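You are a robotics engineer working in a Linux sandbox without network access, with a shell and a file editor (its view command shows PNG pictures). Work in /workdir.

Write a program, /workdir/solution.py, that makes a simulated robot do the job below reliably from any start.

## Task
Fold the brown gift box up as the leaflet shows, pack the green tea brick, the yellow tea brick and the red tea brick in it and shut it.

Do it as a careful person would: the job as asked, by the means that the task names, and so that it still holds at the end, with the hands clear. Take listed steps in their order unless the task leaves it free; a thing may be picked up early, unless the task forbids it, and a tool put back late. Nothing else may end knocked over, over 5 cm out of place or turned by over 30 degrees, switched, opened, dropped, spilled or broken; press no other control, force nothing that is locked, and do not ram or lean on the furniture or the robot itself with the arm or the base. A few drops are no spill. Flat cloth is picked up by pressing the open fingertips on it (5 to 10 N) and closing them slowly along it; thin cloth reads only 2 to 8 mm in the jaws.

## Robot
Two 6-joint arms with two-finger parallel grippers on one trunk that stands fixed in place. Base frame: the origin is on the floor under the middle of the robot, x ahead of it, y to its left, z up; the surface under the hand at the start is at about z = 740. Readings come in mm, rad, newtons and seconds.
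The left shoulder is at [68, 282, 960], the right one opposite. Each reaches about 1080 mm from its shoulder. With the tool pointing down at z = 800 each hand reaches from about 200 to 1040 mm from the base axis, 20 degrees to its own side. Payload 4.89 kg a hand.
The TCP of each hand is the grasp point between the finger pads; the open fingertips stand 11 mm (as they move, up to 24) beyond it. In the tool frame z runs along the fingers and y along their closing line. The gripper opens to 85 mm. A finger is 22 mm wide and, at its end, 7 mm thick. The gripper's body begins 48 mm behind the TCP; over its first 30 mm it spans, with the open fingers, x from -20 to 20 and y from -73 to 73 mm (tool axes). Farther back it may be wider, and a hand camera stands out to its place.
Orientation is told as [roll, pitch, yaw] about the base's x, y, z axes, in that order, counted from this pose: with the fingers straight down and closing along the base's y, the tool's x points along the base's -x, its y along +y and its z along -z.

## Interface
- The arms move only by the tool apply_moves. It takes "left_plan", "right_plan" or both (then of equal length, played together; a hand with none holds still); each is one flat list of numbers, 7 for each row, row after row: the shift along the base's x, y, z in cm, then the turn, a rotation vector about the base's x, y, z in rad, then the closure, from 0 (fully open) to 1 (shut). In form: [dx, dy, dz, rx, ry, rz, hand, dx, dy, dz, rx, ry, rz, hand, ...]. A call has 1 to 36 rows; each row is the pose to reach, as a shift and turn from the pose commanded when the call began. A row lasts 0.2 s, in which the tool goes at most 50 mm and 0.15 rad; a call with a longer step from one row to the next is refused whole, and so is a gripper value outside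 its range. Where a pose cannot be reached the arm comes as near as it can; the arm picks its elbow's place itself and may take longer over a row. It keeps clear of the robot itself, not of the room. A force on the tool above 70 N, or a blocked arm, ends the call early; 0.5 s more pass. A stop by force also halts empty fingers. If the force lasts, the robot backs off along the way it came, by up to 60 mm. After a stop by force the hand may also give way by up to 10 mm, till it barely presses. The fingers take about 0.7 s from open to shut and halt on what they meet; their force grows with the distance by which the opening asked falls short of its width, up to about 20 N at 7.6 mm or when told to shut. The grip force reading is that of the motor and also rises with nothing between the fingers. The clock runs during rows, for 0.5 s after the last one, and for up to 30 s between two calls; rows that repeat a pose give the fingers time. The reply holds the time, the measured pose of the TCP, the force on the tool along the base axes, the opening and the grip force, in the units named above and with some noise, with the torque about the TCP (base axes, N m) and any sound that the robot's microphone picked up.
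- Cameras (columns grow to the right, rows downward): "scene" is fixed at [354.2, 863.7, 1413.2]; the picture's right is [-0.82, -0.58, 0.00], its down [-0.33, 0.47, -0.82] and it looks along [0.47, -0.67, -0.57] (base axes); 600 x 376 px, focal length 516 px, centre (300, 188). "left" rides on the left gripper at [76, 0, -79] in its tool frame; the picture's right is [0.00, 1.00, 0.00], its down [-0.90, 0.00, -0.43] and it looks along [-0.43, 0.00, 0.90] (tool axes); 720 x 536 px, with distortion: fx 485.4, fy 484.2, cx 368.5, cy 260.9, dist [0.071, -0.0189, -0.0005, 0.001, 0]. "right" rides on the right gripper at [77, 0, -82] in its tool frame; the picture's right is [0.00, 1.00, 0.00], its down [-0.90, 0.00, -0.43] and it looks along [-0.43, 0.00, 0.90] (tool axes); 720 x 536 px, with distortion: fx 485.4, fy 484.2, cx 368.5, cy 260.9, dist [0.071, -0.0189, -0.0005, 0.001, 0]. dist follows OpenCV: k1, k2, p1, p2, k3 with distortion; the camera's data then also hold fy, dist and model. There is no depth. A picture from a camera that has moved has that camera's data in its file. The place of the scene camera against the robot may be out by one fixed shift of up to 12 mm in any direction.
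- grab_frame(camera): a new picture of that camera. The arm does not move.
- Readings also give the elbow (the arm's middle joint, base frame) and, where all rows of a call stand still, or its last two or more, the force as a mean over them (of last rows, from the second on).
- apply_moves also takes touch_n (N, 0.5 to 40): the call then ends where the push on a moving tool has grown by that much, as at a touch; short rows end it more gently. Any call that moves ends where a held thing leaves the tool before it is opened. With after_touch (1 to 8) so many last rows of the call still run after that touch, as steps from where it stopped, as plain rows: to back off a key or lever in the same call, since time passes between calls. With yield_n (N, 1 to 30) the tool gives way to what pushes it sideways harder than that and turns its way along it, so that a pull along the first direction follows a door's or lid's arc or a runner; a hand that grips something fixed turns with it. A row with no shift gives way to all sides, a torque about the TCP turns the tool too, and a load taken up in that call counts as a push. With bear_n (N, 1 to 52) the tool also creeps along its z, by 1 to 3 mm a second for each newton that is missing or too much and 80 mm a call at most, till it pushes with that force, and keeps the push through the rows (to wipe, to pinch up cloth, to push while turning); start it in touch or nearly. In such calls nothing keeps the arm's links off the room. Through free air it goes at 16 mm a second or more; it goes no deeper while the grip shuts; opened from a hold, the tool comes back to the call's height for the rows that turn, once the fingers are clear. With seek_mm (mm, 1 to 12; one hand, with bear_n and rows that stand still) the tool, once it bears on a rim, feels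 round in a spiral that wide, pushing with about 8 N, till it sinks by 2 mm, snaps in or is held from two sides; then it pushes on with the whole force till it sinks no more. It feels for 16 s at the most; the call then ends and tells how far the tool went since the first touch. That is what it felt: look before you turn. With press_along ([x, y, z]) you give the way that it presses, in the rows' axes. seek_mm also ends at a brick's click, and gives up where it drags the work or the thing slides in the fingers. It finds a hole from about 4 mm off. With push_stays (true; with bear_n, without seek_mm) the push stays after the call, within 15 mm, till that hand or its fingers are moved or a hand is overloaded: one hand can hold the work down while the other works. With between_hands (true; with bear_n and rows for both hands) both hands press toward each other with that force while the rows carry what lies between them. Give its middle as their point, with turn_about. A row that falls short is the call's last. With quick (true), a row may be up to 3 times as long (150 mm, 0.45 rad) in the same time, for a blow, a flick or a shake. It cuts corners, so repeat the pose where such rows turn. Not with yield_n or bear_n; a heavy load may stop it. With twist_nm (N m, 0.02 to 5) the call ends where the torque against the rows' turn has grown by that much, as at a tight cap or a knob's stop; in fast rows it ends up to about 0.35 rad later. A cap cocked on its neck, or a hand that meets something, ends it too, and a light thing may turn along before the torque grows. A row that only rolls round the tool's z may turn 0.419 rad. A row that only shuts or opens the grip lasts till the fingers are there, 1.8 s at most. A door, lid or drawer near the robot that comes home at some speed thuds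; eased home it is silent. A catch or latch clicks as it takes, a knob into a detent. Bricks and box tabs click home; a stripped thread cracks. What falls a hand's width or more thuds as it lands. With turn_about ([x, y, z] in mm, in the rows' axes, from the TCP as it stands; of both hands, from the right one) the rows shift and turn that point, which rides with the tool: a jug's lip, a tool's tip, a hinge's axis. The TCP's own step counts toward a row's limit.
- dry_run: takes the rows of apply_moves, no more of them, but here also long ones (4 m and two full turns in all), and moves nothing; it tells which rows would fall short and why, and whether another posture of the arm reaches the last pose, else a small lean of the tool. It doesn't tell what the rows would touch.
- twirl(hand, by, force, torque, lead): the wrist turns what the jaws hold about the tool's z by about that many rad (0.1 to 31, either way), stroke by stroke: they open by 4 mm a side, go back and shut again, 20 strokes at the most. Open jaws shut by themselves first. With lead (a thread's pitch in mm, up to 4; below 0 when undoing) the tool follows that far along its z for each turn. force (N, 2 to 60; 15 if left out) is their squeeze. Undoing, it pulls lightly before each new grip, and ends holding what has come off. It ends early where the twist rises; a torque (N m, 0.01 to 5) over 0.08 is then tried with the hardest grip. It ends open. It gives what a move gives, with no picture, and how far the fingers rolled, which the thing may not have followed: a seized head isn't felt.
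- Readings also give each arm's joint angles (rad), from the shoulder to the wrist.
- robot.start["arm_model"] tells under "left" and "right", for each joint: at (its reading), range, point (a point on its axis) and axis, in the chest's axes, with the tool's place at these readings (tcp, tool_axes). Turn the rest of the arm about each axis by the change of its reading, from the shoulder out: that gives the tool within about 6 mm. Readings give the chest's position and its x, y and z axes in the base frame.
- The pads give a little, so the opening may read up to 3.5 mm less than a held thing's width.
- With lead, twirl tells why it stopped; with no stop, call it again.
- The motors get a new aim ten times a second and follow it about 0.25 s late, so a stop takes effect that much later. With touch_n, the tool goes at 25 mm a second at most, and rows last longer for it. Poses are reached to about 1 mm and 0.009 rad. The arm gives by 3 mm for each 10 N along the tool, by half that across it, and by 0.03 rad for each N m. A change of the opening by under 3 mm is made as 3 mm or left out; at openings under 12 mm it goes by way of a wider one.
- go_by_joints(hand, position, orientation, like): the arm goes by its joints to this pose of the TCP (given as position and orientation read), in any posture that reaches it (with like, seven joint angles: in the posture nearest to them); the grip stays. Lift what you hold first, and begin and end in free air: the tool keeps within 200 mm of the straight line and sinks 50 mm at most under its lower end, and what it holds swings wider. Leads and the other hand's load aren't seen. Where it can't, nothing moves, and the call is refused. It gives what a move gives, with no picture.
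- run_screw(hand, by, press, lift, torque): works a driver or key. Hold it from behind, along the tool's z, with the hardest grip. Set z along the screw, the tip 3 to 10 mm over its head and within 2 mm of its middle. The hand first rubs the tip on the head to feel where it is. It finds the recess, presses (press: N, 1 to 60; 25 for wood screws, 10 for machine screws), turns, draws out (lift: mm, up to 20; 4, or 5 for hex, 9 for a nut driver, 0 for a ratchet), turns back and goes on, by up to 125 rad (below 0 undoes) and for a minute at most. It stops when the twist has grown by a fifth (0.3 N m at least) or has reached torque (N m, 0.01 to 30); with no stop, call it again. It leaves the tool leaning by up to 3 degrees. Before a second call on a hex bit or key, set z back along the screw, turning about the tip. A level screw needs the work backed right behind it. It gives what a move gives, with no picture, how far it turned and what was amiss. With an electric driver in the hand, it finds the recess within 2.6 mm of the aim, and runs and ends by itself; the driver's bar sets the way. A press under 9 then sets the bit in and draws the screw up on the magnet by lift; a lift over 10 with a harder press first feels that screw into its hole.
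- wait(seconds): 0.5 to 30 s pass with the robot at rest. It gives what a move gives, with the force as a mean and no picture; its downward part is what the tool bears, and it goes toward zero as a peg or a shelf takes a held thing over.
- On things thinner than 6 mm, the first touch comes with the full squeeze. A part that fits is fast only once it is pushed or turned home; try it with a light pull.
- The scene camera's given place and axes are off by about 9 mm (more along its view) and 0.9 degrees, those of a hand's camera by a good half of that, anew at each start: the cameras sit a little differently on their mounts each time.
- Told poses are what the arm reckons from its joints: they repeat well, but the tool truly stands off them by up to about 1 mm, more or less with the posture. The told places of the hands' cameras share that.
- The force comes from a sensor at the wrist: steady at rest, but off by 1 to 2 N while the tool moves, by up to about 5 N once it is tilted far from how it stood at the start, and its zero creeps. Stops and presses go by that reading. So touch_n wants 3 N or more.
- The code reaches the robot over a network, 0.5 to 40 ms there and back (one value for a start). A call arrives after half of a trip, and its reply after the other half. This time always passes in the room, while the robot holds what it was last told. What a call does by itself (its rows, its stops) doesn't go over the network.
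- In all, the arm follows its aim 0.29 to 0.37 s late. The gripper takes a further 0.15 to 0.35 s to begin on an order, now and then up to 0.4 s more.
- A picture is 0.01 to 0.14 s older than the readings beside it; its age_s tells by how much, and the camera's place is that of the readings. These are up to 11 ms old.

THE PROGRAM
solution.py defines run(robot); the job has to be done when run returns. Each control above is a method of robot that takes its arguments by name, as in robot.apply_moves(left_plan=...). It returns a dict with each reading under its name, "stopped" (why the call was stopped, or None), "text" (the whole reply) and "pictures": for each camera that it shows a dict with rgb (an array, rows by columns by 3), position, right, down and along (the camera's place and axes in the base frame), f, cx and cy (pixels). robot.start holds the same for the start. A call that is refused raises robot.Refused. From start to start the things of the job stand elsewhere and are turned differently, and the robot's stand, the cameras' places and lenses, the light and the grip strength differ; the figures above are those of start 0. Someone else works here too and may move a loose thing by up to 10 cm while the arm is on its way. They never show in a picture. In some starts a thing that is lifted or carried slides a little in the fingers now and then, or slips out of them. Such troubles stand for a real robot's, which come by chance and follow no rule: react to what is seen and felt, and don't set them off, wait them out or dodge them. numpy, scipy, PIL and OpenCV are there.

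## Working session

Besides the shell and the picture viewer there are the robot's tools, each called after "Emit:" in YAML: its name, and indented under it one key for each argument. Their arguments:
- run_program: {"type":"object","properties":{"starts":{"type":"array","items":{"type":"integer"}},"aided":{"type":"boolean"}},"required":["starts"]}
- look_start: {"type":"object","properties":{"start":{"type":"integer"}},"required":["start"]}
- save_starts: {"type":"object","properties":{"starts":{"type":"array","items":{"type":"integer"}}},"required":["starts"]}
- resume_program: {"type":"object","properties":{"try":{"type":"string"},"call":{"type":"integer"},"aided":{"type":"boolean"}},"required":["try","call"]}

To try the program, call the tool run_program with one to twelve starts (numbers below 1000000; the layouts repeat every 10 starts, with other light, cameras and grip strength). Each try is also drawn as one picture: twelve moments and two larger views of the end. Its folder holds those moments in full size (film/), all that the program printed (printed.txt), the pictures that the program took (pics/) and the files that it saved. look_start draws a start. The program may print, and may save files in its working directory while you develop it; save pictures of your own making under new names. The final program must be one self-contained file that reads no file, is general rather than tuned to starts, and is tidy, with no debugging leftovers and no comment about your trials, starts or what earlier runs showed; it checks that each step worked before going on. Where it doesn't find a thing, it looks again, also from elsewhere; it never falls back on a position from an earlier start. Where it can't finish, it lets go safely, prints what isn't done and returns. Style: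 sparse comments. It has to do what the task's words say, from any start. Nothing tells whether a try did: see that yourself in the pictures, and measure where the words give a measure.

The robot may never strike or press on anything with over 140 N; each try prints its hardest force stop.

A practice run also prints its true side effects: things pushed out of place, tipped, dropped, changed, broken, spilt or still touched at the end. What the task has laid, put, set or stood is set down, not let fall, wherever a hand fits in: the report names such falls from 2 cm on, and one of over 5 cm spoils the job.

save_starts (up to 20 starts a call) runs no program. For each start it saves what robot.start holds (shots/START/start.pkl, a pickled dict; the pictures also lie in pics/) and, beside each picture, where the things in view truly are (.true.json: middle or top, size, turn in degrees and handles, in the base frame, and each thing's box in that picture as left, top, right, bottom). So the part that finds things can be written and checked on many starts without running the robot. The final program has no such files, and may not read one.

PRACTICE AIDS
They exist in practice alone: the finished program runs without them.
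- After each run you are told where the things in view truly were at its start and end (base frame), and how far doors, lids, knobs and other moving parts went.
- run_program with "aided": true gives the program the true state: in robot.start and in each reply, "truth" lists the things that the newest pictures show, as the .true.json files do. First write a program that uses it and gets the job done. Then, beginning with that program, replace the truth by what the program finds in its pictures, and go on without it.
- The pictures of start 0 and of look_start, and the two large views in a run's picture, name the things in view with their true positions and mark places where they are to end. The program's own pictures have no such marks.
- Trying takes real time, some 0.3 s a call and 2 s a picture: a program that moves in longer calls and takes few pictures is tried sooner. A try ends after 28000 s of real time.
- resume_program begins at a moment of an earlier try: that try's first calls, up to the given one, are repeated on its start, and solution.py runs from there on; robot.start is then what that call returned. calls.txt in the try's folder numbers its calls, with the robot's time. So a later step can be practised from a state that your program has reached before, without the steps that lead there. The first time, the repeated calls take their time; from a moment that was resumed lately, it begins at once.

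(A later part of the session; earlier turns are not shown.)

View /workdir/my/m9848.png

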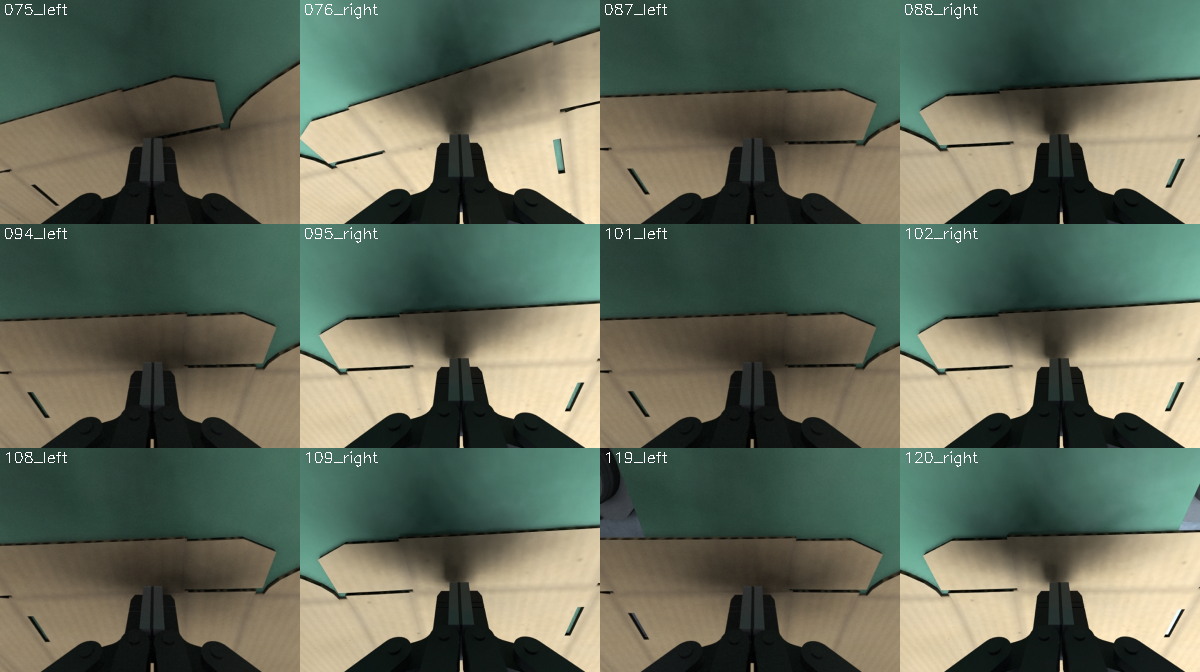

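```bash
cd /workdir; ls; cmp solution.py my/final_053.py && echo same; wc -l src/*.py solution.py; cat mk.sh; cat ed.py
```

```text
__pycache__
e1.py
ed.py
ev.py
f.sh
full.txt
head.py
kin.py
lab.py
lib0.py
lib1.py
lib2.py
log.txt
mk.sh
my
pics
r.sh
runs
shots
solution.py
src
start0
steps.py
t1.py
t10.py
t11.py
t12.py
t13.py
t14.py
t15.py
t16.py
t2.py
t3.py
t4.py
t5.py
t6.py
t7.py
t8.py
t9.py
view.py
vis0.py
same
   200 src/a_arms.py
    94 src/b_model.py
   292 src/c_sight.py
   855 src/d_job.py
   107 src/z_dev.py
  1441 solution.py
  2989 total
#!/bin/sh
# mk.sh final | mk.sh dev [LAST] [run step]
cd /workdir
cat src/a_arms.py src/b_model.py src/c_sight.py src/d_job.py > solution.py
if [ "$1" = dev ]; then
  cat src/z_dev.py >> solution.py
  echo "LAST = ${2:-99}" >> solution.py
  if [ -n "$3" ]; then echo "RESUME = ('$3', $4)" >> solution.py; python3 -c "import pickle;print('resume at call',pickle.load(open('runs/$3/state$4.pkl','rb'))['n'])"; else echo "RESUME = None" >> solution.py; fi
fi
python3 -m py_compile solution.py
import sys
def sub(f,*pairs):
    p='/workdir/src/'+f; s=open(p).read()
    for a,b in zip(pairs[::2],pairs[1::2]):
        if s.count(a)!=1: print('!!',s.count(a),repr(a[:70])); continue
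        s=s.replace(a,b)
    open(p,'w').write(s)
def between(f,start,end,new):
    p='/workdir/src/'+f; s=open(p).read(); a=s.index(start); b=s.index(end,a+1)
    open(p,'w').write(s[:a]+new+s[b:])
```

```bash
cd /workdir; cat src/d_job.py | head -420
```

```text
SIDES = ['left side', 'right side']
EARS = [f'{side} {end} ear' for side in HANDS for end in ('back', 'front')]
WINGS = ['left wing', 'right wing']
LID_PARTS = WINGS + ['flap', 'back wall', 'lid']
NEAR_CORNER = (-11, 0, 0)
# Which end of the side, how far the ear is bent, and the least of that which it has to keep.
EAR_FOLDS = {'back': (1, 145, 78), 'front': (-1, 134, 62)}
# Each brick's place in the tray: x toward the front wall, y, and the width by which it is gripped to go there.
SLOTS = {'green': (23, -26, 56), 'yellow': (-29, -26, 56), 'red': (-1, 40, 40)}
# From this x on the tray has to stay free for the lid's flap.
FLAP_GAP = 49


class Frame:
    def __init__(self, origin, yaw):
        self.origin, self.yaw, self.axes = np.array(origin, float), yaw, flat_turn(yaw)

    def point(self, x, y):
        return self.origin + self.axes @ [x, y]

    def local(self, point):
        return (point[..., :2] - self.origin) @ self.axes

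    def pose(self, point, lean=(0, 0), spin=0, opening=0, corner=(0, 0, 0)):
        return hand_pose([*self.point(*point[:2]), point[2]], self.axes @ lean, spin + self.yaw, opening, corner)


def beneath(angle, radius):
    """How far out and how high a point on a panel's outer face is, from its crease."""
    out, up = unit(angle)
    return radius * out + CARD * up, CARD + radius * up - CARD * out


def viewpoint(hand, target, distance, lean, spin=0):
    """The pose from which the camera has the target in the part of its picture that the fingers leave free."""
    sighted = np.array([76, 0, -103]) + distance * np.array([-0.25, 0, 0.97])
    return first_reachable(hand, (hand_pose([*target, 0], (lean[0] - more, lean[1]), spin, corner=sighted)
                                  for more in range(0, 41, 4)))


class Eyes:
    """Keeps track of the box, the bricks and the table's edge."""

    def __init__(self, robot):
        self.robot = robot
        self.arms = Arms(robot)
        self.cameras = {hand: Camera() for hand in HANDS}
        self.box = dict(FLAT)
        self.bricks = {}
        self.fallen = set()
        self.packed = set()
        self.overview = []
        self.edge = None

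    def picture(self, hand):
        pose = self.arms.measured(hand, self.arms.pose[hand])
        picture = self.robot.grab_frame(camera=hand)['pictures'][hand]
        return View(picture, self.cameras[hand], pose)

    def pictures(self, poses, z=220):
        self.arms.travel(poses, z, rest=2)
        return [self.picture(hand) for hand in poses]

    def sweep(self, attempt):
        views, y = [], (210, 140, 330)[attempt]
        for x, lean in ((640, 0), (740, -18)):
            views += self.pictures({h: hand_pose([x, SIGN[h] * y, 330], (lean, 0)) for h in HANDS})
        self.overview = list(views)
        return views

    def survey(self):
        """Finds everything, and fits the cameras' mounts to views of the blank from all round."""
        for attempt in range(3):
            views = self.sweep(attempt)
            blank = search(views, {**FLAT, 'x': 800.0}, np.arange(-180, 180, 5), 300)
            frame = Frame((blank['x'], blank['y']), blank['yaw'])
            for hand in HANDS:
                self.arms.travel({OTHER[hand]: self.arms.aside(OTHER[hand])}, 220)
                notch = min(frame.point(115, 90), frame.point(115, -90), key=lambda p: p[0] - SIGN[hand] * p[1])
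                for target, distance, spin in ((frame.point(50, 0), 390, -80), (notch, 200, -80),
                                               (notch, 200, 80), (frame.point(50, 0), 390, 80)):
                    views += self.pictures({hand: viewpoint(hand, target, distance, (-8, 0), spin)}, 80)
            self.box, share = fit(views, blank, cameras=list(self.cameras.values()))
            edge = table_edge(views, self.box)
            if share > 0.8 and edge:
                self.edge = Frame((edge[0] - 2, 0), edge[1])
                self.note_bricks(views)
                return
            self.arms.travel({h: self.arms.aside(h) for h in HANDS}, 220)
        raise Trouble('the blank was not found')

    def note_bricks(self, views):
        nearest = {}
        for view in views:
            for colour, brick in view.bricks(BRICK[2]).items():
                far = np.linalg.norm(brick[:2] - view.place[:2])
                if far < nearest.get(colour, np.inf):
                    nearest[colour], self.bricks[colour] = far, brick[:3]

    def sight(self, view, colour, near):
        """x, y, yaw and stance of a brick. One that has fallen need not show its label."""
        z = BRICK[2] + 2 * CARD * self.in_tray(near)
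        seen = view.bricks(z).get(colour)
        return view.unlabelled_brick(colour, z, self.box) if seen is None and colour in self.fallen else seen

    def spot(self, colour, near):
        """Looks down on the place where a brick should be."""
        hand = self.hand_for(near)
        self.bricks.pop(colour, None)
        self.arms.travel({OTHER[hand]: self.arms.aside(OTHER[hand])}, 220)
        for lean in ((12, 0), (-10, 15), (0, -15)):
            view, = self.pictures({hand: viewpoint(hand, near, 300, lean)})
            seen = self.sight(view, colour, near)
            if seen is not None:
                self.bricks[colour] = seen[:3]
                return seen
        return None

    def find_brick(self, colour):
        for attempt in range(3):
            if colour not in self.bricks:
                views = self.sweep(attempt)
                self.note_bricks(views)
                for view in views:
                    seen = None if colour in self.bricks else self.sight(view, colour, view.place)
                    if seen is not None:
                        self.spot(colour, seen[:2])
        if colour not in self.bricks:
            raise Trouble(f'the {colour} brick was not found')
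        return self.bricks[colour]

    def look(self, loose=(), scanned=(), slant=0, middle=40):
        """Measures the box's place and the creases that are loose; the scanned ones may be at any angle."""
        for attempt in range(3):
            target = self.ahead().point(middle, 0)
            views = self.pictures({h: viewpoint(h, target, 420, (slant - 8 * attempt, SIGN[h] * 22)) for h in HANDS})
            box = search(views, self.box, self.box['yaw'] + np.arange(-20, 21, 4) * (1 + 3 * attempt), 150)
            box, share = fit(views, box, loose)
            if scanned:
                box, share = max((box, share), fit(views, scan(views, box, scanned), loose), key=lambda found: found[1])
            if share > 0.7:
                self.box = box
                return views
        raise Trouble('the box is not in the shape that it should have')

    def box_has_moved(self):
        """Whether the hands, from where they are, see the mat where the box should be."""
        views = [self.picture(hand) for hand in HANDS]
        covers = [view.cover(slabs(self.box)) & view.free for view in views]
        bare = sum(int((cover & view.mat).sum()) for cover, view in zip(covers, views))
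        return bare > 0.06 * sum(int(cover.sum()) for cover in covers)

    def is_bare(self, point):
        xs, ys = (middle + np.arange(-70.0, 71, 10) for middle in point)
        mat = sum(int(view.from_above(view.mat & view.free, xs, ys).sum()) for view in self.overview)
        return mat > 0.8 * sum(int(view.from_above(view.free, xs, ys).sum()) for view in self.overview)

    def in_tray(self, point):
        return bool((np.abs(self.ahead().local(point)) < (FLOOR_X, FLOOR_Y)).all())

    def hand_for(self, point):
        return 'left' if point[1] > 0 or self.in_tray(point) else 'right'

    def clear_of_box(self, pose, laden=False):
        """Whether a hand in this pose keeps off the parts of the box that stand up."""
        half, margin = pose[6] / 2, 8 if laden else 3
        hand = [lattice((-11, 11), (-half - 14, half + 14), 0), HAND_BODY]
        hand = np.vstack(hand + [lattice((-28, 28), (-20, 20), 7)] * laden) @ tool_axes(pose).T + pose[:3]
        hand[:, :2] = self.ahead().local(hand)
        parts = [part for part in slabs({**self.box, 'x': 0, 'y': 0, 'yaw': 0}) if part[:, 2].max() > 15]
        return not any(((hand > part.min(0) - (margin, margin, 200)) & (hand < part.max(0) + margin)).all(1).any()
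                       for part in parts)

    def clear_of_bricks(self, pose, colour):
        """Whether fingers in this pose keep off all bricks but the one of this colour."""
        tray, half = self.behind(), pose[6] / 2 + 8
        fingers = lattice((-11, 11), (-half, half), 0) @ tool_axes(pose).T + pose[:3]
        others = [Frame(brick[:2], brick[2]) for name, brick in self.bricks.items() if name != colour]
        others += [Frame(tray.point(*SLOTS[name][:2]), tray.yaw + 90) for name in self.packed]
        return not any((np.abs(other.local(fingers)) < BRICK[:2] / 2 + 1.5).all(1).any() for other in others)

    def ahead(self):
        """The box's frame with x toward the lid."""
        return Frame((self.box['x'], self.box['y']), wrap(self.box['yaw']))

    def behind(self):
        """The box's frame with x toward the front wall."""
        return Frame((self.box['x'], self.box['y']), wrap(self.box['yaw'] + 180))


class Job(Eyes):
    def __init__(self, robot):
        super().__init__(robot)
        self.held = {}
        self.raked = dict.fromkeys(SLOTS, 0)

    # Bricks

    def grip_on(self, hand, brick, spin, opening):
        """The pose for gripping a brick, leaning toward the shoulder where it lies far off."""
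        spin += wrap(brick[2] - spin, 90)
        back = unit(spin) * np.copysign(1, unit(spin) @ (shoulder(hand)[:2] - brick[:2]))
        grip = first_reachable(hand, (hand_pose([*brick[:2], 50], lean * back, spin, opening)
                                      for lean in range(0, 41, 4)))
        return at_height(grip, 7 + 0.06 * slant_of(grip))

    def ways_to_grip(self, hand, colour, wanted):
        """Spin, opening and width of each grip that the arm and the things nearby allow, the best first."""
        brick, ways = self.bricks[colour], []
        for k in range(4):
            spin, width = wrap(brick[2] + 90 * k), BRICK[1 - k % 2]
            for opening in (width + 24, width + 10):
                grip = self.grip_on(hand, brick, spin, opening)
                free = self.clear_of_box(grip) and self.clear_of_bricks(grip, colour)
                if free and abs(spin) < 140 and reachable(hand, grip):
                    ways.append((round(slant_of(grip)), width != wanted, abs(spin), (spin, opening, width)))
                    break
        return [way[-1] for way in sorted(ways)]

    def approach(self, hand, colour, spin, opening):
        """Brings the open hand over a brick, looking twice. Returns the brick unless it has gone elsewhere."""
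        arms, brick = self.arms, self.bricks[colour]
        above = backed(self.grip_on(hand, brick, spin, opening), 120)
        arms.travel({OTHER[hand]: arms.aside(OTHER[hand]), hand: eased(hand, above)}, 220, rest=2)
        seen = self.sight(self.picture(hand), colour, brick)
        if seen is None or np.linalg.norm(seen[:2] - brick[:2]) > 25:
            self.spot(colour, (brick if seen is None else seen)[:2])
            return None
        self.bricks[colour], grip = seen[:3], self.grip_on(hand, seen, spin, opening)
        if seen[3] != LYING:
            return seen
        if not self.clear_of_box(grip):
            return None
        arms.move({hand: [eased(hand, backed(grip, 75)), backed(grip, 32)]}, rest=3)
        if colour in self.fallen:
            return seen
        near = self.sight(self.picture(hand), colour, seen)
        if near is None or np.linalg.norm(near[:2] - seen[:2]) > 8:
            self.spot(colour, seen[:2])
            return None
        return np.r_[near[:3], LYING]

    def pick(self, colour, wanted=None):
        """Takes up a brick, by the width wanted if it can, and returns the hand. Else it only frees the brick."""
        arms, misses = self.arms, 0
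        for _ in range(8):
            hand = self.hand_for(self.find_brick(colour))
            ways = self.ways_to_grip(hand, colour, wanted)
            if misses >= min(len(ways), 2):
                break
            spin, opening, width = ways[misses]
            brick = self.approach(hand, colour, spin, opening)
            if brick is None:
                continue
            if brick[3] != LYING:
                break
            grip = self.grip_on(hand, brick, spin, opening)
            arms.move({hand: backed(grip, 26)}, rest=0)
            if arms.move({hand: grip}, 4, touch=6):
                arms.move({hand: opened(grip, width - 10)}, rest=3)
                if -3.5 < arms.width(hand) - width < 1.5:
                    self.held[hand] = colour, width, grip[2]
                    del self.bricks[colour]
                    return hand
                arms.move({hand: grip}, rest=3)
            arms.lift(60, hand, step=15)
            misses += 1
        self.rake(colour)
        return None

    def rake(self, colour):
        """Draws a brick into the open by a fingertip on its top, which also lays it flat."""
        arms, frame = self.arms, self.behind()
        brick = self.spot(colour, self.find_brick(colour)[:2])
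        if brick is None:
            return
        way = frame.point(*SLOTS['red'][:2]) - brick[:2]
        if not self.in_tray(brick):
            away = brick[:2] - frame.origin
            way = 50 * away / np.linalg.norm(away)
            way[0] = np.clip(way[0], self.edge.origin[0] + 70 - brick[0], max(0, 900 - brick[0]))
        if brick[3] == UPRIGHT:
            way = unit(brick[2] + 90) * np.copysign(30, way @ unit(brick[2] + 90))
        length = np.clip(np.linalg.norm(way), 10 if brick[3] == LYING else 30, 47)
        way /= np.linalg.norm(way)
        # One that leans steeply only comes away by its upper edge.
        back = (0, 13, 7, 19)[self.raked[colour] % 4] * (brick[3] == ASKEW)
        self.raked[colour] += 1
        start, way, hand = brick[:2] - back * way, (length + back) * way, self.hand_for(brick)
        finger = eased(hand, hand_pose([*start, 68], spin=wrap(np.degrees(np.arctan2(way[1], way[0])) + 90, 180)))
        arms.travel({OTHER[hand]: arms.aside(OTHER[hand]), hand: finger}, 220)
        if not arms.move({hand: at_height(finger, 10)}, 3, touch=4):
            strokes = int(np.linalg.norm(way) / 16) + 1
            for _ in range(strokes):
                if arms.pose[hand][2] > 15:
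                    arms.stroke(hand, way / strokes, 5)
        arms.lift(90, hand, step=15)
        self.fallen.add(colour)
        self.spot(colour, start + way)

    def shift(self, hand, *path):
        """Moves a brick. Returns whether it is still in the fingers."""
        arms, width = self.arms, self.held[hand][1]
        kept = arms.move({hand: [opened(eased(hand, pose), width - 10) for pose in path]}, 25, laden=True)
        if kept and arms.width(hand) > width - 7:
            return True
        self.recover(hand)
        return False

    def recover(self, hand):
        """Looks for the brick that has slipped from this hand."""
        arms, (colour, width, _) = self.arms, self.held.pop(hand)
        self.fallen.add(colour)
        arms.move({hand: opened(arms.pose[hand], width + 6)}, rest=3)
        self.spot(colour, arms.pose[hand][:2])

    def carry(self, hand, *goals):
        """Takes a brick over each goal in turn, as low as the box allows. Returns whether it is still held."""
        for goal in goals:
            start = self.arms.pose[hand]
            for z in (35, 72, 175):
                way = at_height(start, z), opened(at_height(goal, z), start[6])
                if all(self.clear_of_box(eased(hand, pose), laden=True) for pose in np.linspace(*way, 40)):
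                    break
            if not self.shift(hand, *way):
                return False
        return True

    def set_down(self, hand, surface, clearance):
        """Lowers the brick and lets it go. Returns False if it slips, or if something is in the way."""
        arms, (_, width, height) = self.arms, self.held[hand]
        above, goal = arms.pose[hand], at_height(arms.pose[hand], surface + height - 0.5)
        arms.move({hand: goal}, 4, touch=5, laden=True)
        if arms.width(hand) < width - 7:
            self.recover(hand)
            return False
        if arms.pose[hand][2] > goal[2] + 12:
            self.shift(hand, above)
            return False
        arms.move({hand: opened(arms.pose[hand], width + clearance)}, rest=3)
        del self.held[hand]
        arms.lift(70, hand, step=12)
        return True

    def well_placed(self, point, margin=0):
        """Whether a brick here is in easy reach, and safe from the blank's way to the edge and from the folding."""
        way = np.linspace(self.ahead().point(35, 0), self.edge.point(110, 0), 10)
        return (np.linalg.norm(way - point, axis=1).min() > 290 + margin
                and reachable(self.hand_for(point), hand_pose([point[0] + margin, point[1], 130])))

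    def clear_bricks(self):
        for _ in range(20):
            awkward = [colour for colour in SLOTS if not self.well_placed(self.find_brick(colour)[:2])]
            if not awkward:
                return
            hand = self.pick(awkward[0])
            if hand:
                self.park(hand)
            else:
                self.look()
        raise Trouble('the bricks could not be moved out of the way')

    def park(self, hand):
        (colour, width, _), grip = self.held[hand], self.arms.pose[hand]
        spots = [self.edge.point(x, SIGN[hand] * y) for y in (370, 410, 450) for x in range(70, 271, 20)]
        spots = [p for p in spots if self.well_placed(p, 12)
                 and all(np.linalg.norm(p - brick[:2]) > 100 for brick in self.bricks.values())]
        spots.sort(key=lambda p: (not self.is_bare(p), self.edge.local(p)[0] < 120, np.linalg.norm(p - grip[:2])))
        for spot in spots:
            if self.carry(hand, np.r_[spot, grip[2:]]) and self.set_down(hand, 0, 20):
                self.bricks[colour] = np.r_[spot, grip[5] + 90 * (width == BRICK[0])]
            if hand not in self.held:
                return
        raise Trouble('there is no room to put a brick aside')

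    # The flat blank

    def line_up(self, slack=1):
        """Drags the blank to the table's edge, front wall first, so that a finger can get under its panels."""
        for _ in range(12):
            now = self.ahead()
            x, y = self.edge.local(now.origin)
            askew = wrap(self.edge.yaw - now.yaw)
            if abs(askew) < slack and abs(x - 24) < 2.5 * slack and abs(y) < 25:
                return
            middle = now.point(35, 0)
            room = (self.edge.local(middle)[0] - 20) / 95
            most = 2 * np.degrees(np.arcsin(np.clip(room, 0, 0.55)))
            goal = self.edge.point(24 + 35 if abs(askew) < 20 else 110, 0)
            self.drag(middle, goal, np.clip(askew, -most, most))
            self.note_bricks(self.look())
            self.clear_bricks()
        raise Trouble('the blank could not be lined up with the edge')

    def drag(self, start, goal, angle):
        span, lean = (95, 12) if max(self.box[name] for name in SIDES) < 10 else (50, 20)

        def fingers(share, z):
            across = span * unit(self.edge.yaw + 90 + angle * (share - 0.5))
            middle = start + (goal - start) * share
            return {h: hand_pose([*middle + s * across, z], (0, s * lean), s * -90 + angle * (share - 0.5))
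                    for h, s in SIGN.items()}

        self.arms.travel(fingers(0, 15), 120, rest=2)
        if self.box_has_moved():
            return
        self.arms.move(fingers(0, 1), 5)
        path = [fingers(share, 1) for share in np.linspace(0, 1, 13)]
        self.arms.move({h: [row[h] for row in path] for h in HANDS}, 10)
        self.arms.lift(20, *HANDS, step=6)
        place = goal + flat_turn(angle) @ (self.ahead().origin - start)
        self.box.update(x=place[0], y=place[1], yaw=self.box['yaw'] + angle)

    def hold(self, frame, hand, point, lean=(0, 25), z=90):
        """Presses the card to the table with one finger."""
        s = SIGN[hand]
        finger = eased(hand, frame.pose([*point, 15], (lean[0], s * lean[1]), s * -90))
        self.arms.travel({hand: finger}, z, rest=0)
```

```bash
cd /workdir; sed -n 420,860p src/d_job.py
```

```text
        self.arms.travel({hand: finger}, z, rest=0)
        self.arms.move({hand: at_height(finger, -4)}, 6)

    # The tray

    def fold_side(self, hand, top):
        arms, frame, s = self.arms, self.ahead(), SIGN[hand]

        def finger(out, z, lean=35):
            return frame.pose([-50, s * (FLOOR_Y + out), z], (-6, s * lean), s * -90, corner=NEAR_CORNER)

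        def bender(angle):
            return finger(*beneath(angle, 34), np.interp(angle, [90, 145], [35, 14]))

        arms.travel({hand: finger(64, 90)}, 90)
        self.hold(frame, OTHER[hand], (8, -s * 10))
        arms.move({hand: [finger(64, 20), finger(64, -16), finger(36, -16)]
                   + [bender(a) for a in np.linspace(-26, top, 26)]})
        arms.wait(20)
        arms.move({hand: [bender(a) for a in np.linspace(top, 50, 12)] + [finger(44, 40), finger(44, 90)]})
        arms.lift(90, OTHER[hand], step=20)

    def fold_sides(self):
        for attempt in range(3):
            self.line_up(4)
            for hand in HANDS:
                if self.box[hand + ' side'] < 78:
                    self.fold_side(hand, 158 + 5 * attempt)
                    self.box.update({hand + ' side': 90, hand + ' front ear': -24, hand + ' back ear': -24})
            self.look(SIDES + EARS, SIDES)
            if min(self.box[name] for name in SIDES) >= 78:
                return
        raise Trouble('the sides do not stay up')

    def fold_ear(self, hand, end, top):
        arms, frame, s = self.arms, self.ahead(), SIGN[hand]

        def finger(angle, z=14):
            x, y = flat_turn(angle) @ [40, -12]
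            return frame.pose([end * (60.7 + x), s * (88 - y), z], (0, s * 8), s * -90)

        arms.travel({hand: finger(-48)}, 70, rest=0)
        arms.move({hand: [finger(a) for a in np.linspace(-48, top, 26)]})
        arms.wait(10)
        arms.move({hand: [finger(a) for a in np.linspace(top, 45, 10)] + [finger(45, 90)]})

    def fold_ears(self):
        for attempt in range(3):
            for hand, s in SIGN.items():
                ends = [end for end in EAR_FOLDS if self.box[f'{hand} {end} ear'] < EAR_FOLDS[end][2]]
                if ends:
                    self.arms.travel({hand: self.ahead().pose([60, s * 180, 120], (0, s * 8), s * -90)}, 90)
                    self.hold(self.ahead(), OTHER[hand], (8, -s * 25))
                    for end in ends:
                        self.fold_ear(hand, EAR_FOLDS[end][0], EAR_FOLDS[end][1] + 6 * attempt)
                        self.box[f'{hand} {end} ear'] = 84
                    self.arms.lift(90, OTHER[hand], step=20)
            self.look(SIDES + EARS, EARS)
            if all(self.box[f'{hand} {end} ear'] >= EAR_FOLDS[end][2] for hand in HANDS for end in EAR_FOLDS):
                return
        raise Trouble('the ears do not stay folded in')

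    def roll_front(self):
        """Raises the front wall and rolls its inner part over the ears."""
        arms, frame = self.arms, self.ahead()

        def lifter(out, z):
            return frame.pose([-FLOOR_X - out, 0, z], (-35, 0), corner=NEAR_CORNER)

        def roller(angle):
            lean = -np.interp(angle, [0, 30, 90, 150], [35, 30, 10, 0])
            with_edge = 90 - angle > -lean
            # Drawing the wall outward makes its upper crease give first, which presses the ears down.
            crease = np.array([np.interp(angle, [30, 60, 85, 105, 125], [-64, -66.5, -72, -73, -66.5]), WALL + CARD])
            x, z = crease + flat_turn(90 - angle) @ [42 if with_edge else 29, np.interp(angle, [60, 180], [1.4, 6.4])]
            return frame.pose([x, 0, z], (lean, 0), 90, corner=(0, -6.5 if with_edge else 6.5, 0))

        arms.travel({'right': lifter(126, 90)}, 90)
        self.hold(frame, 'left', (45, 0), (20, 8))
        arms.move({'right': [lifter(126, -30), lifter(76, -30)] + [lifter(*beneath(a, 78)) for a in range(-20, 86, 5)]})
        arms.move({'right': roller(-5)})
        for first, last in ((0, 60), (60, 100), (100, 150)):
            arms.move({'right': [roller(a) for a in np.arange(first, last + 1, 2.5)]})
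        arms.wait(10)
        arms.move({'right': [roller(a) for a in range(150, 0, -10)] + [frame.pose([-140, 0, 90], (-35, 0), 90)]})

    def jaws_on_wall(self):
        """The right hand's way from outside the rolled wall till it has the wall between its jaws."""
        return [self.ahead().pose([x, 0, z], (lean, 0), 90, opening, (0, opening / 2, 0)) for x, z, opening, lean in (
            (-150, 70, 70, -50), (-100, 15, 70, -50), (-80, 20, 70, -50), (-65, 25, 70, -50), (-65, 25, 50, -42),
            (-65, 24, 42, -32), (-65.5, 17, 36, -18), (-65.5, 10, 32, -6), (-65.5, 6, 28, 0))]

    def squeeze_front(self):
        """Shuts the jaws on the rolled wall till its tabs stand over their slots."""
        arms, way = self.arms, self.jaws_on_wall()
        arms.move({'right': way[:2]})
        arms.move({'right': way[2:]}, 5)
        for x, z, opening in ((-54, 6, 22), (-55, 6, 15), (-57, 7, 8), (-60, 8, 0)):
            arms.move({'right': self.ahead().pose([x, 0, z], spin=90, opening=opening)}, 4, rest=3)
        return 6 < arms.width('right') < 13

    def lock_front(self):
        """Slides the tray onto the table by its squeezed wall, and presses the wall's top till both tabs click."""
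        arms, start = self.arms, self.ahead()
        frame = Frame(start.point(105 - self.edge.local(start.origin)[0], 0), start.yaw)

        def jaws(opening):
            return frame.pose([-60, 0, 8], spin=90, opening=opening)

        def presser(z, y=64):
            return frame.pose([-60, y, z], (0, 35), -90, corner=(11, 0, 0))

        arms.travel({'left': presser(80, 130)}, 80)
        arms.move({'right': jaws(0)}, 12)
        self.box.update(x=frame.origin[0], y=frame.origin[1])
        arms.move({'left': [presser(65), presser(52)]}, 20)
        for z in (39, 35, 31, 27):
            arms.move({'left': presser(z)}, 3, rest=2)
            arms.move({'right': jaws(13)}, rest=5)
            if arms.clicks >= 2:
                arms.move({'left': presser(min(z, 32))}, 2, rest=6)
                break
            arms.move({'right': jaws(0)}, rest=3)
        arms.move({'left': [presser(60), presser(80, 130)]}, 10)
        return arms.clicks >= 2

    def fold_front(self):
        arms = self.arms
        self.line_up(4.5)
        arms.clicks = 0
        self.roll_front()
        for _ in range(3):
            if self.squeeze_front() and self.lock_front():
                break
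            self.hold(self.ahead(), 'left', (45, 0), (20, 8))
            arms.move({'right': self.jaws_on_wall()[::-1]}, 8)
        else:
            raise Trouble('the tabs do not click home')
        arms.move({'right': opened(arms.pose['right'], 26)}, rest=3)
        arms.lift(90, 'right', step=15)
        self.box.update({name: 89 for name in SIDES + EARS[1::2]})
        self.box.update({'front wall': 90, 'wall top': 82, 'inner wall': 98})
        self.look(['front wall'], ['front wall'])
        if self.box['front wall'] < 78:
            raise Trouble('the front wall does not stand')
        self.box['front wall'] = 90

    def slide_tray(self, origin, yaw):
        """Slides the tray round by its front wall."""
        arms, start = self.arms, self.ahead()
        start.yaw = wrap(start.yaw + 90) - 90
        middle, goal = start.point(80, 0), Frame(origin, yaw).point(80, 0)
        frames = [Frame(point - 80 * unit(angle), angle)
                  for point, angle in zip(np.linspace(middle, goal, 25), np.linspace(start.yaw, yaw, 25))]
        low = 25 if self.packed or any(map(self.in_tray, self.bricks.values())) else 14

        def jaws(frame, z, opening):
            return frame.pose([-61, 0, z], (0, -lean), 90, opening)

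        for lean in range(0, 36, 5):
            if all(reachable('left', jaws(frame, 70, 0)) for frame in frames):
                break
        arms.travel({'right': arms.aside('right')}, 220)
        arms.travel({'left': jaws(start, 56, 30)}, 220)
        if arms.move({'left': jaws(start, low, 30)}, 5, touch=6):
            arms.move({'left': jaws(start, low, 0)}, rest=3)
            if 6 < arms.width('left') < 13:
                if arms.move({'left': [jaws(frame, low + 6, 0) for frame in frames]}, 20, laden=True):
                    arms.move({'left': jaws(frames[-1], low, 0)}, 5)
                reached = arms.pose['left']
                yaw = reached[5] - 90
                self.box.update(zip('xy', reached[:2] + 61 * unit(yaw)), yaw=yaw)
            arms.move({'left': opened(arms.pose['left'], 26)}, rest=3)
        arms.lift(70, 'left', step=20)

    def move_tray(self, origin, yaw, slack, loose, slant=0):
        for _ in range(5):
            if np.linalg.norm(self.ahead().origin - origin) < slack and abs(wrap(self.box['yaw'] - yaw)) < slack / 2:
                return
            self.slide_tray(origin, yaw)
            self.look(loose, slant=slant)
        raise Trouble('the tray could not be moved')

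    def turn_round(self):
        origin = self.edge.point(163, 15 + max(0, self.edge.origin[0] - 675))
        self.move_tray(origin, self.edge.yaw - 180, 5, ['back wall'])

    # The lid

    def under_lid(self, frame, wall, lid=0, radius=100):
        crease = np.array([-FLOOR_X, CARD]) + WALL * unit(180 - wall)
        x, z = crease + flat_turn(180 - wall - lid) @ [radius, CARD]
        return frame.pose([x, -12, z], (-35, 0), corner=NEAR_CORNER)

    def raise_back(self):
        """Stands the back wall up, then lays the lid down again, as its wings can't be folded in the air."""
        arms, frame = self.arms, self.behind()

        def presser(angle):
            x, z = flat_turn(angle) @ [68, CARD]
            return frame.pose([-FLOOR_X - x, -10, CARD + z], (0, -25), 90)

        outside = frame.pose([-290, -12, -35], (-35, 0), corner=NEAR_CORNER)
        arms.travel({'right': outside}, 110)
        self.hold(frame, 'left', (-15, 15), (15, 15))
        arms.move({'right': [self.under_lid(frame, a, 0, 141) for a in range(-10, 101, 5)]})
        arms.move({'right': [self.under_lid(frame, a, 0, 141) for a in range(100, 30, -6)]
                   + [at_height(outside, 130), at_height(outside, 210)]})
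        arms.move({'right': [at_height(presser(65), 235)] + [presser(a) for a in range(65, -1, -5)]})
        arms.move({'right': at_height(presser(0), -4)}, 6)
        arms.wait(20)
        arms.move({'left': arms.lifted('left', 90)}, 8)

    def fold_wing(self, hand, top):
        arms, frame, s = self.arms, self.behind(), SIGN[hand]

        def finger(out, z, lean=35):
            return frame.pose([-195, s * (82.6 + out), z], (0, s * lean), s * -90, corner=NEAR_CORNER)

        def bender(angle):
            return finger(*beneath(angle, 27), np.interp(angle, [90, 145], [35, 12]))

        arms.travel({hand: finger(58, 20)}, 150, rest=0)
        arms.move({hand: [finger(58, -12), finger(30, -12)] + [bender(a) for a in np.linspace(-20, top, 26)]})
        arms.wait(15)
        arms.move({hand: [bender(a) for a in np.linspace(top, 60, 12)] + [finger(28, 50), finger(28, 90)]})

    def fold_flap(self, top):
        arms, frame = self.arms, self.behind()

        def finger(out, z):
            return frame.pose([-228 - out, -10, z], (-35, 0), corner=NEAR_CORNER)

        def bender(angle):
            return finger(*beneath(angle, 27))

        arms.travel({'right': finger(62, -16)}, 90, rest=0)
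        arms.move({'right': [finger(29, -16)] + [bender(a) for a in np.linspace(-30, top, 26)]})
        arms.wait(15)
        arms.move({'right': [bender(a) for a in np.linspace(top, 60, 12)] + [finger(32, 50), finger(32, 90)]})

    def hold_lid(self, hand):
        if self.arms.pose[hand][2] > 0:
            self.hold(self.behind(), hand, (-135, SIGN[hand] * 25))
        self.arms.lift(90, OTHER[hand], step=20)

    def fold_lid(self):
        for attempt in range(3):
            for hand in HANDS:
                if self.box[OTHER[hand] + ' wing'] < 84:
                    self.hold_lid(OTHER[hand])
                    self.fold_wing(hand, 155 + 7 * attempt)
                    self.box[OTHER[hand] + ' wing'] = 91
            if self.box['flap'] < 48:
                self.hold_lid('left')
                self.fold_flap(108 + 7 * attempt)
                self.box['flap'] = 60
            self.arms.lift(90, *HANDS, step=10)
            self.box['back wall'] = 5
            self.look(WINGS + ['flap', 'back wall', 'floor'], WINGS + ['flap', 'back wall'], middle=150)
            if min(self.box[name] for name in WINGS) >= 84 and self.box['flap'] >= 48:
                return
            self.turn_round()
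        raise Trouble('the wings or the flap do not stay folded')

    def stand_lid(self):
        arms = self.arms
        for attempt in range(3):
            frame, top = self.behind(), 88 + 6 * attempt
            outside = frame.pose([-265, -12, -25], (-35, 0))
            arms.travel({'right': outside}, 110)
            self.hold(frame, 'left', (-15, 15), (15, 15))
            arms.move({'right': [self.under_lid(frame, -10)]
                       + [self.under_lid(frame, a, min(a, 12)) for a in np.linspace(0, top, 23)]})
            arms.wait(10)
            arms.move({'right': [self.under_lid(frame, a) for a in range(top, 35, -8)] + [at_height(outside, 70)]})
            arms.lift(220, *HANDS, step=25)
            self.box.update({'back wall': 46, 'floor': 0})
            self.look(LID_PARTS, ['back wall'], -15)
            if self.box['back wall'] > 38:
                return
            self.turn_round()
        raise Trouble('the back wall does not stay up')

    def turn_sideways(self):
        self.move_tray(self.edge.point(105, 0), self.edge.yaw - 90, 12, LID_PARTS, -15)

    # Packing

    def check_packed(self):
        """Looks into the tray. A brick that doesn't lie flat in its place has to be taken again."""
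        arms, frame, seen = self.arms, self.behind(), {}
        arms.travel({'right': arms.aside('right')}, 220)
        for distance, lean in ((250, 0), (220, -10), (300, 8)):
            if self.packed - set(seen):
                view, = self.pictures({'left': viewpoint('left', frame.origin, distance, (lean, 0))})
                sights = {colour: self.sight(view, colour, frame.origin) for colour in self.packed}
                seen.update({colour: brick for colour, brick in sights.items() if brick is not None})
        for colour in sorted(self.packed):
            brick, slot = seen.get(colour), SLOTS[colour][:2]
            if brick is not None and brick[3] == LYING:
                half = np.abs(flat_turn(brick[2] - frame.yaw)) @ BRICK[:2] / 2
                in_place = (np.abs(frame.local(brick) - slot) + half < BRICK[1::-1] / 2 + 9).all()
                if in_place and frame.local(brick)[0] + half[0] < FLAP_GAP:
                    continue
            self.packed.remove(colour)
            self.fallen.add(colour)
            self.spot(colour, frame.point(*slot))

    def put_in(self, colour):
        arms, frame, (x, y, width) = self.arms, self.behind(), SLOTS[colour]
        hand = self.pick(colour, width)
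        if not hand:
            return
        grip, spin = arms.pose[hand], -180 if width == BRICK[0] else -90
        if slant_of(grip) > 2 or self.held[hand][1] != width:
            self.park(hand)
            return
        start = frame.local(grip)
        way = [(*start * min(1, 190 / np.linalg.norm(start)), spin)]
        if start[0] < -FLOOR_X - 20:
            first = max(start[0], -300) if start[1] < -140 else -300
            way = [(first, -160, -235), (-70, -160, -235), (x, -140, spin)]
        if not self.carry(hand, *(frame.pose([a, b, 0], spin=s) for a, b, s in way)):
            return
        top, goal = backed(arms.pose[hand], BRICK[2] - self.held[hand][2]), frame.pose([x, y, 0], spin=spin)
        seen = self.picture(hand).bricks(top[2]).get(colour)
        if seen is not None:
            goal[:2] -= np.clip(seen[:2] - top[:2], -10, 10)
        if self.carry(hand, goal) and self.set_down(hand, 2 * CARD, 6):
            self.packed.add(colour)
        elif hand in self.held:
            self.park(hand)

    def pack(self):
        for _ in range(30):
            missing = [colour for colour in SLOTS if colour not in self.packed]
            if not missing:
                return
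            self.put_in(min(missing, key=lambda colour: not self.in_tray(self.find_brick(colour))))
            self.look(['back wall', 'flap'], slant=-15)
            loose = [colour for colour, brick in self.bricks.items() if self.in_tray(brick)]
            self.turn_sideways()
            for colour in loose:
                self.spot(colour, self.ahead().origin)
            if not loose:
                self.check_packed()
        raise Trouble('the bricks could not all be put in')

    def close_lid(self):
        """One hand pushes the lid over, the other tucks the flap in and presses. Returns whether it went down."""
        arms, frame = self.arms, self.behind()

        def pusher(wall, lid, lean):
            crease = np.array([-FLOOR_X, CARD]) + WALL * unit(180 - wall)
            x, z = crease + flat_turn(180 - wall - lid) @ [55, CARD]
            return frame.pose([x, 0, z], (lean, 0), -90, corner=(0, 6.5, 0))

        def cradle(lid, opening, lean):
            x, z = np.array([-FLOOR_X, WALL + CARD]) + flat_turn(90 - lid) @ [55, CARD]
            return frame.pose([x, 0, z], (lean, 0), -90, opening, (0, opening / 2 + 3, 0))

        def helper(x, z, lean=20, corner=(0, 0, 0)):
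            return frame.pose([x, 0, z], (lean, 0), -180, corner=corner)

        def tucker(x, z):
            return helper(x, z, 12, NEAR_CORNER)

        arms.travel({'right': frame.pose([-235, 0, 60], (-35, 0), -90), 'left': helper(62, 60)}, 230)
        arms.move({'left': helper(62, 41)}, 5)
        arms.move({'right': [pusher(a, max(0, a - 50) / 3, -45) for a in range(31, 89, 4)]})
        arms.move({'right': [pusher(90, a, np.interp(a, [12, 58], [-45, -28])) for a in range(12, 59, 2)]})
        arms.move({'right': [cradle(58, opening, -28) for opening in (0, 40, 75)]}, 5)
        arms.move({'right': [cradle(58, 75, -42), cradle(58, 63, -42)]}, 4)
        arms.move({'left': [helper(62, 56), helper(110, 60)]})
        arms.move({'left': [helper(110, 100), tucker(85, 78)], 'right': cradle(69, 63, -34)}, 10)
        arms.move({'left': [tucker(70, 76), tucker(58, 72), tucker(47, 69)]}, 3)
        for lid, x, z in ((74, 48, 62), (78, 50, 57), (82, 52, 55)):
            arms.move({'left': tucker(x, z), 'right': cradle(lid, 63, lid / 2 - 68)}, 3)
        arms.move({'left': [tucker(75, 56), helper(90, 100), helper(50, 100, 0), helper(50, 75, 0)]}, 10)
        arms.move({'left': helper(50, 56, 0)}, 3)
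        arms.move({'right': frame.pose([-110, 0, 110], (-34, 0), -90, 63)})
        arms.move({'left': helper(52, 46, 0)}, 3)
        arms.wait(25)
        home = arms.measured('left')[2] < WALL_TOP + 5
        arms.lift(70, 'left', step=5)
        return home

    def shut(self):
        for _ in range(3):
            home = self.close_lid()
            try:
                self.box.update({'back wall': 88, 'lid': 92, 'flap': 88})
                self.look(['back wall', 'lid'], ['lid', 'back wall'], -25, 0)
            except Trouble:
                self.box.update({'back wall': 50, 'lid': 45, 'flap': 60})
                self.look(LID_PARTS, ['lid', 'back wall', 'lid'], -25, 0)
            if home and self.box['back wall'] + self.box['lid'] > 174:
                return
        raise Trouble('the lid does not stay shut')

    def let_go(self):
        arms = self.arms
        for hand in list(self.held):
            self.set_down(hand, 0, 12)
        for hand in HANDS:
            if arms.width(hand) > arms.pose[hand][6] + 4:
                arms.move({hand: opened(arms.pose[hand], min(arms.width(hand) + 30, 85))}, rest=3)
            if arms.pose[hand][2] < 100:
                arms.move({hand: backed(arms.pose[hand], 80)}, 15)
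        arms.travel({h: arms.aside(h) for h in HANDS}, 220)


STEPS = (('finding the things', Job.survey), ('moving the bricks aside', Job.clear_bricks),
         ('lining the blank up', Job.line_up), ('folding the sides', Job.fold_sides),
         ('folding the ears', Job.fold_ears), ('folding the front wall', Job.fold_front),
         ('turning the tray round', Job.turn_round),
         ('raising the back wall', Job.raise_back), ('folding the wings and the flap', Job.fold_lid),
         ('standing the lid up', Job.stand_lid), ('turning the box sideways', Job.turn_sideways),
         ('packing the bricks', Job.pack), ('shutting the lid', Job.shut))


def run(robot):
    job = Job(robot)
    for number, (_, step) in enumerate(STEPS):
        try:
            step(job)
        except (Trouble, robot.Refused, ValueError, cv2.error) as trouble:
            print(f'Stopped: {trouble}. Not done:', ', '.join(name for name, _ in STEPS[number:]) + '.')
            break
    else:
        print('The box is folded, packed and shut.')
    try:
        job.let_go()
    except (Trouble, robot.Refused) as trouble:
        print(f'The hands could not be drawn back: {trouble}')
```

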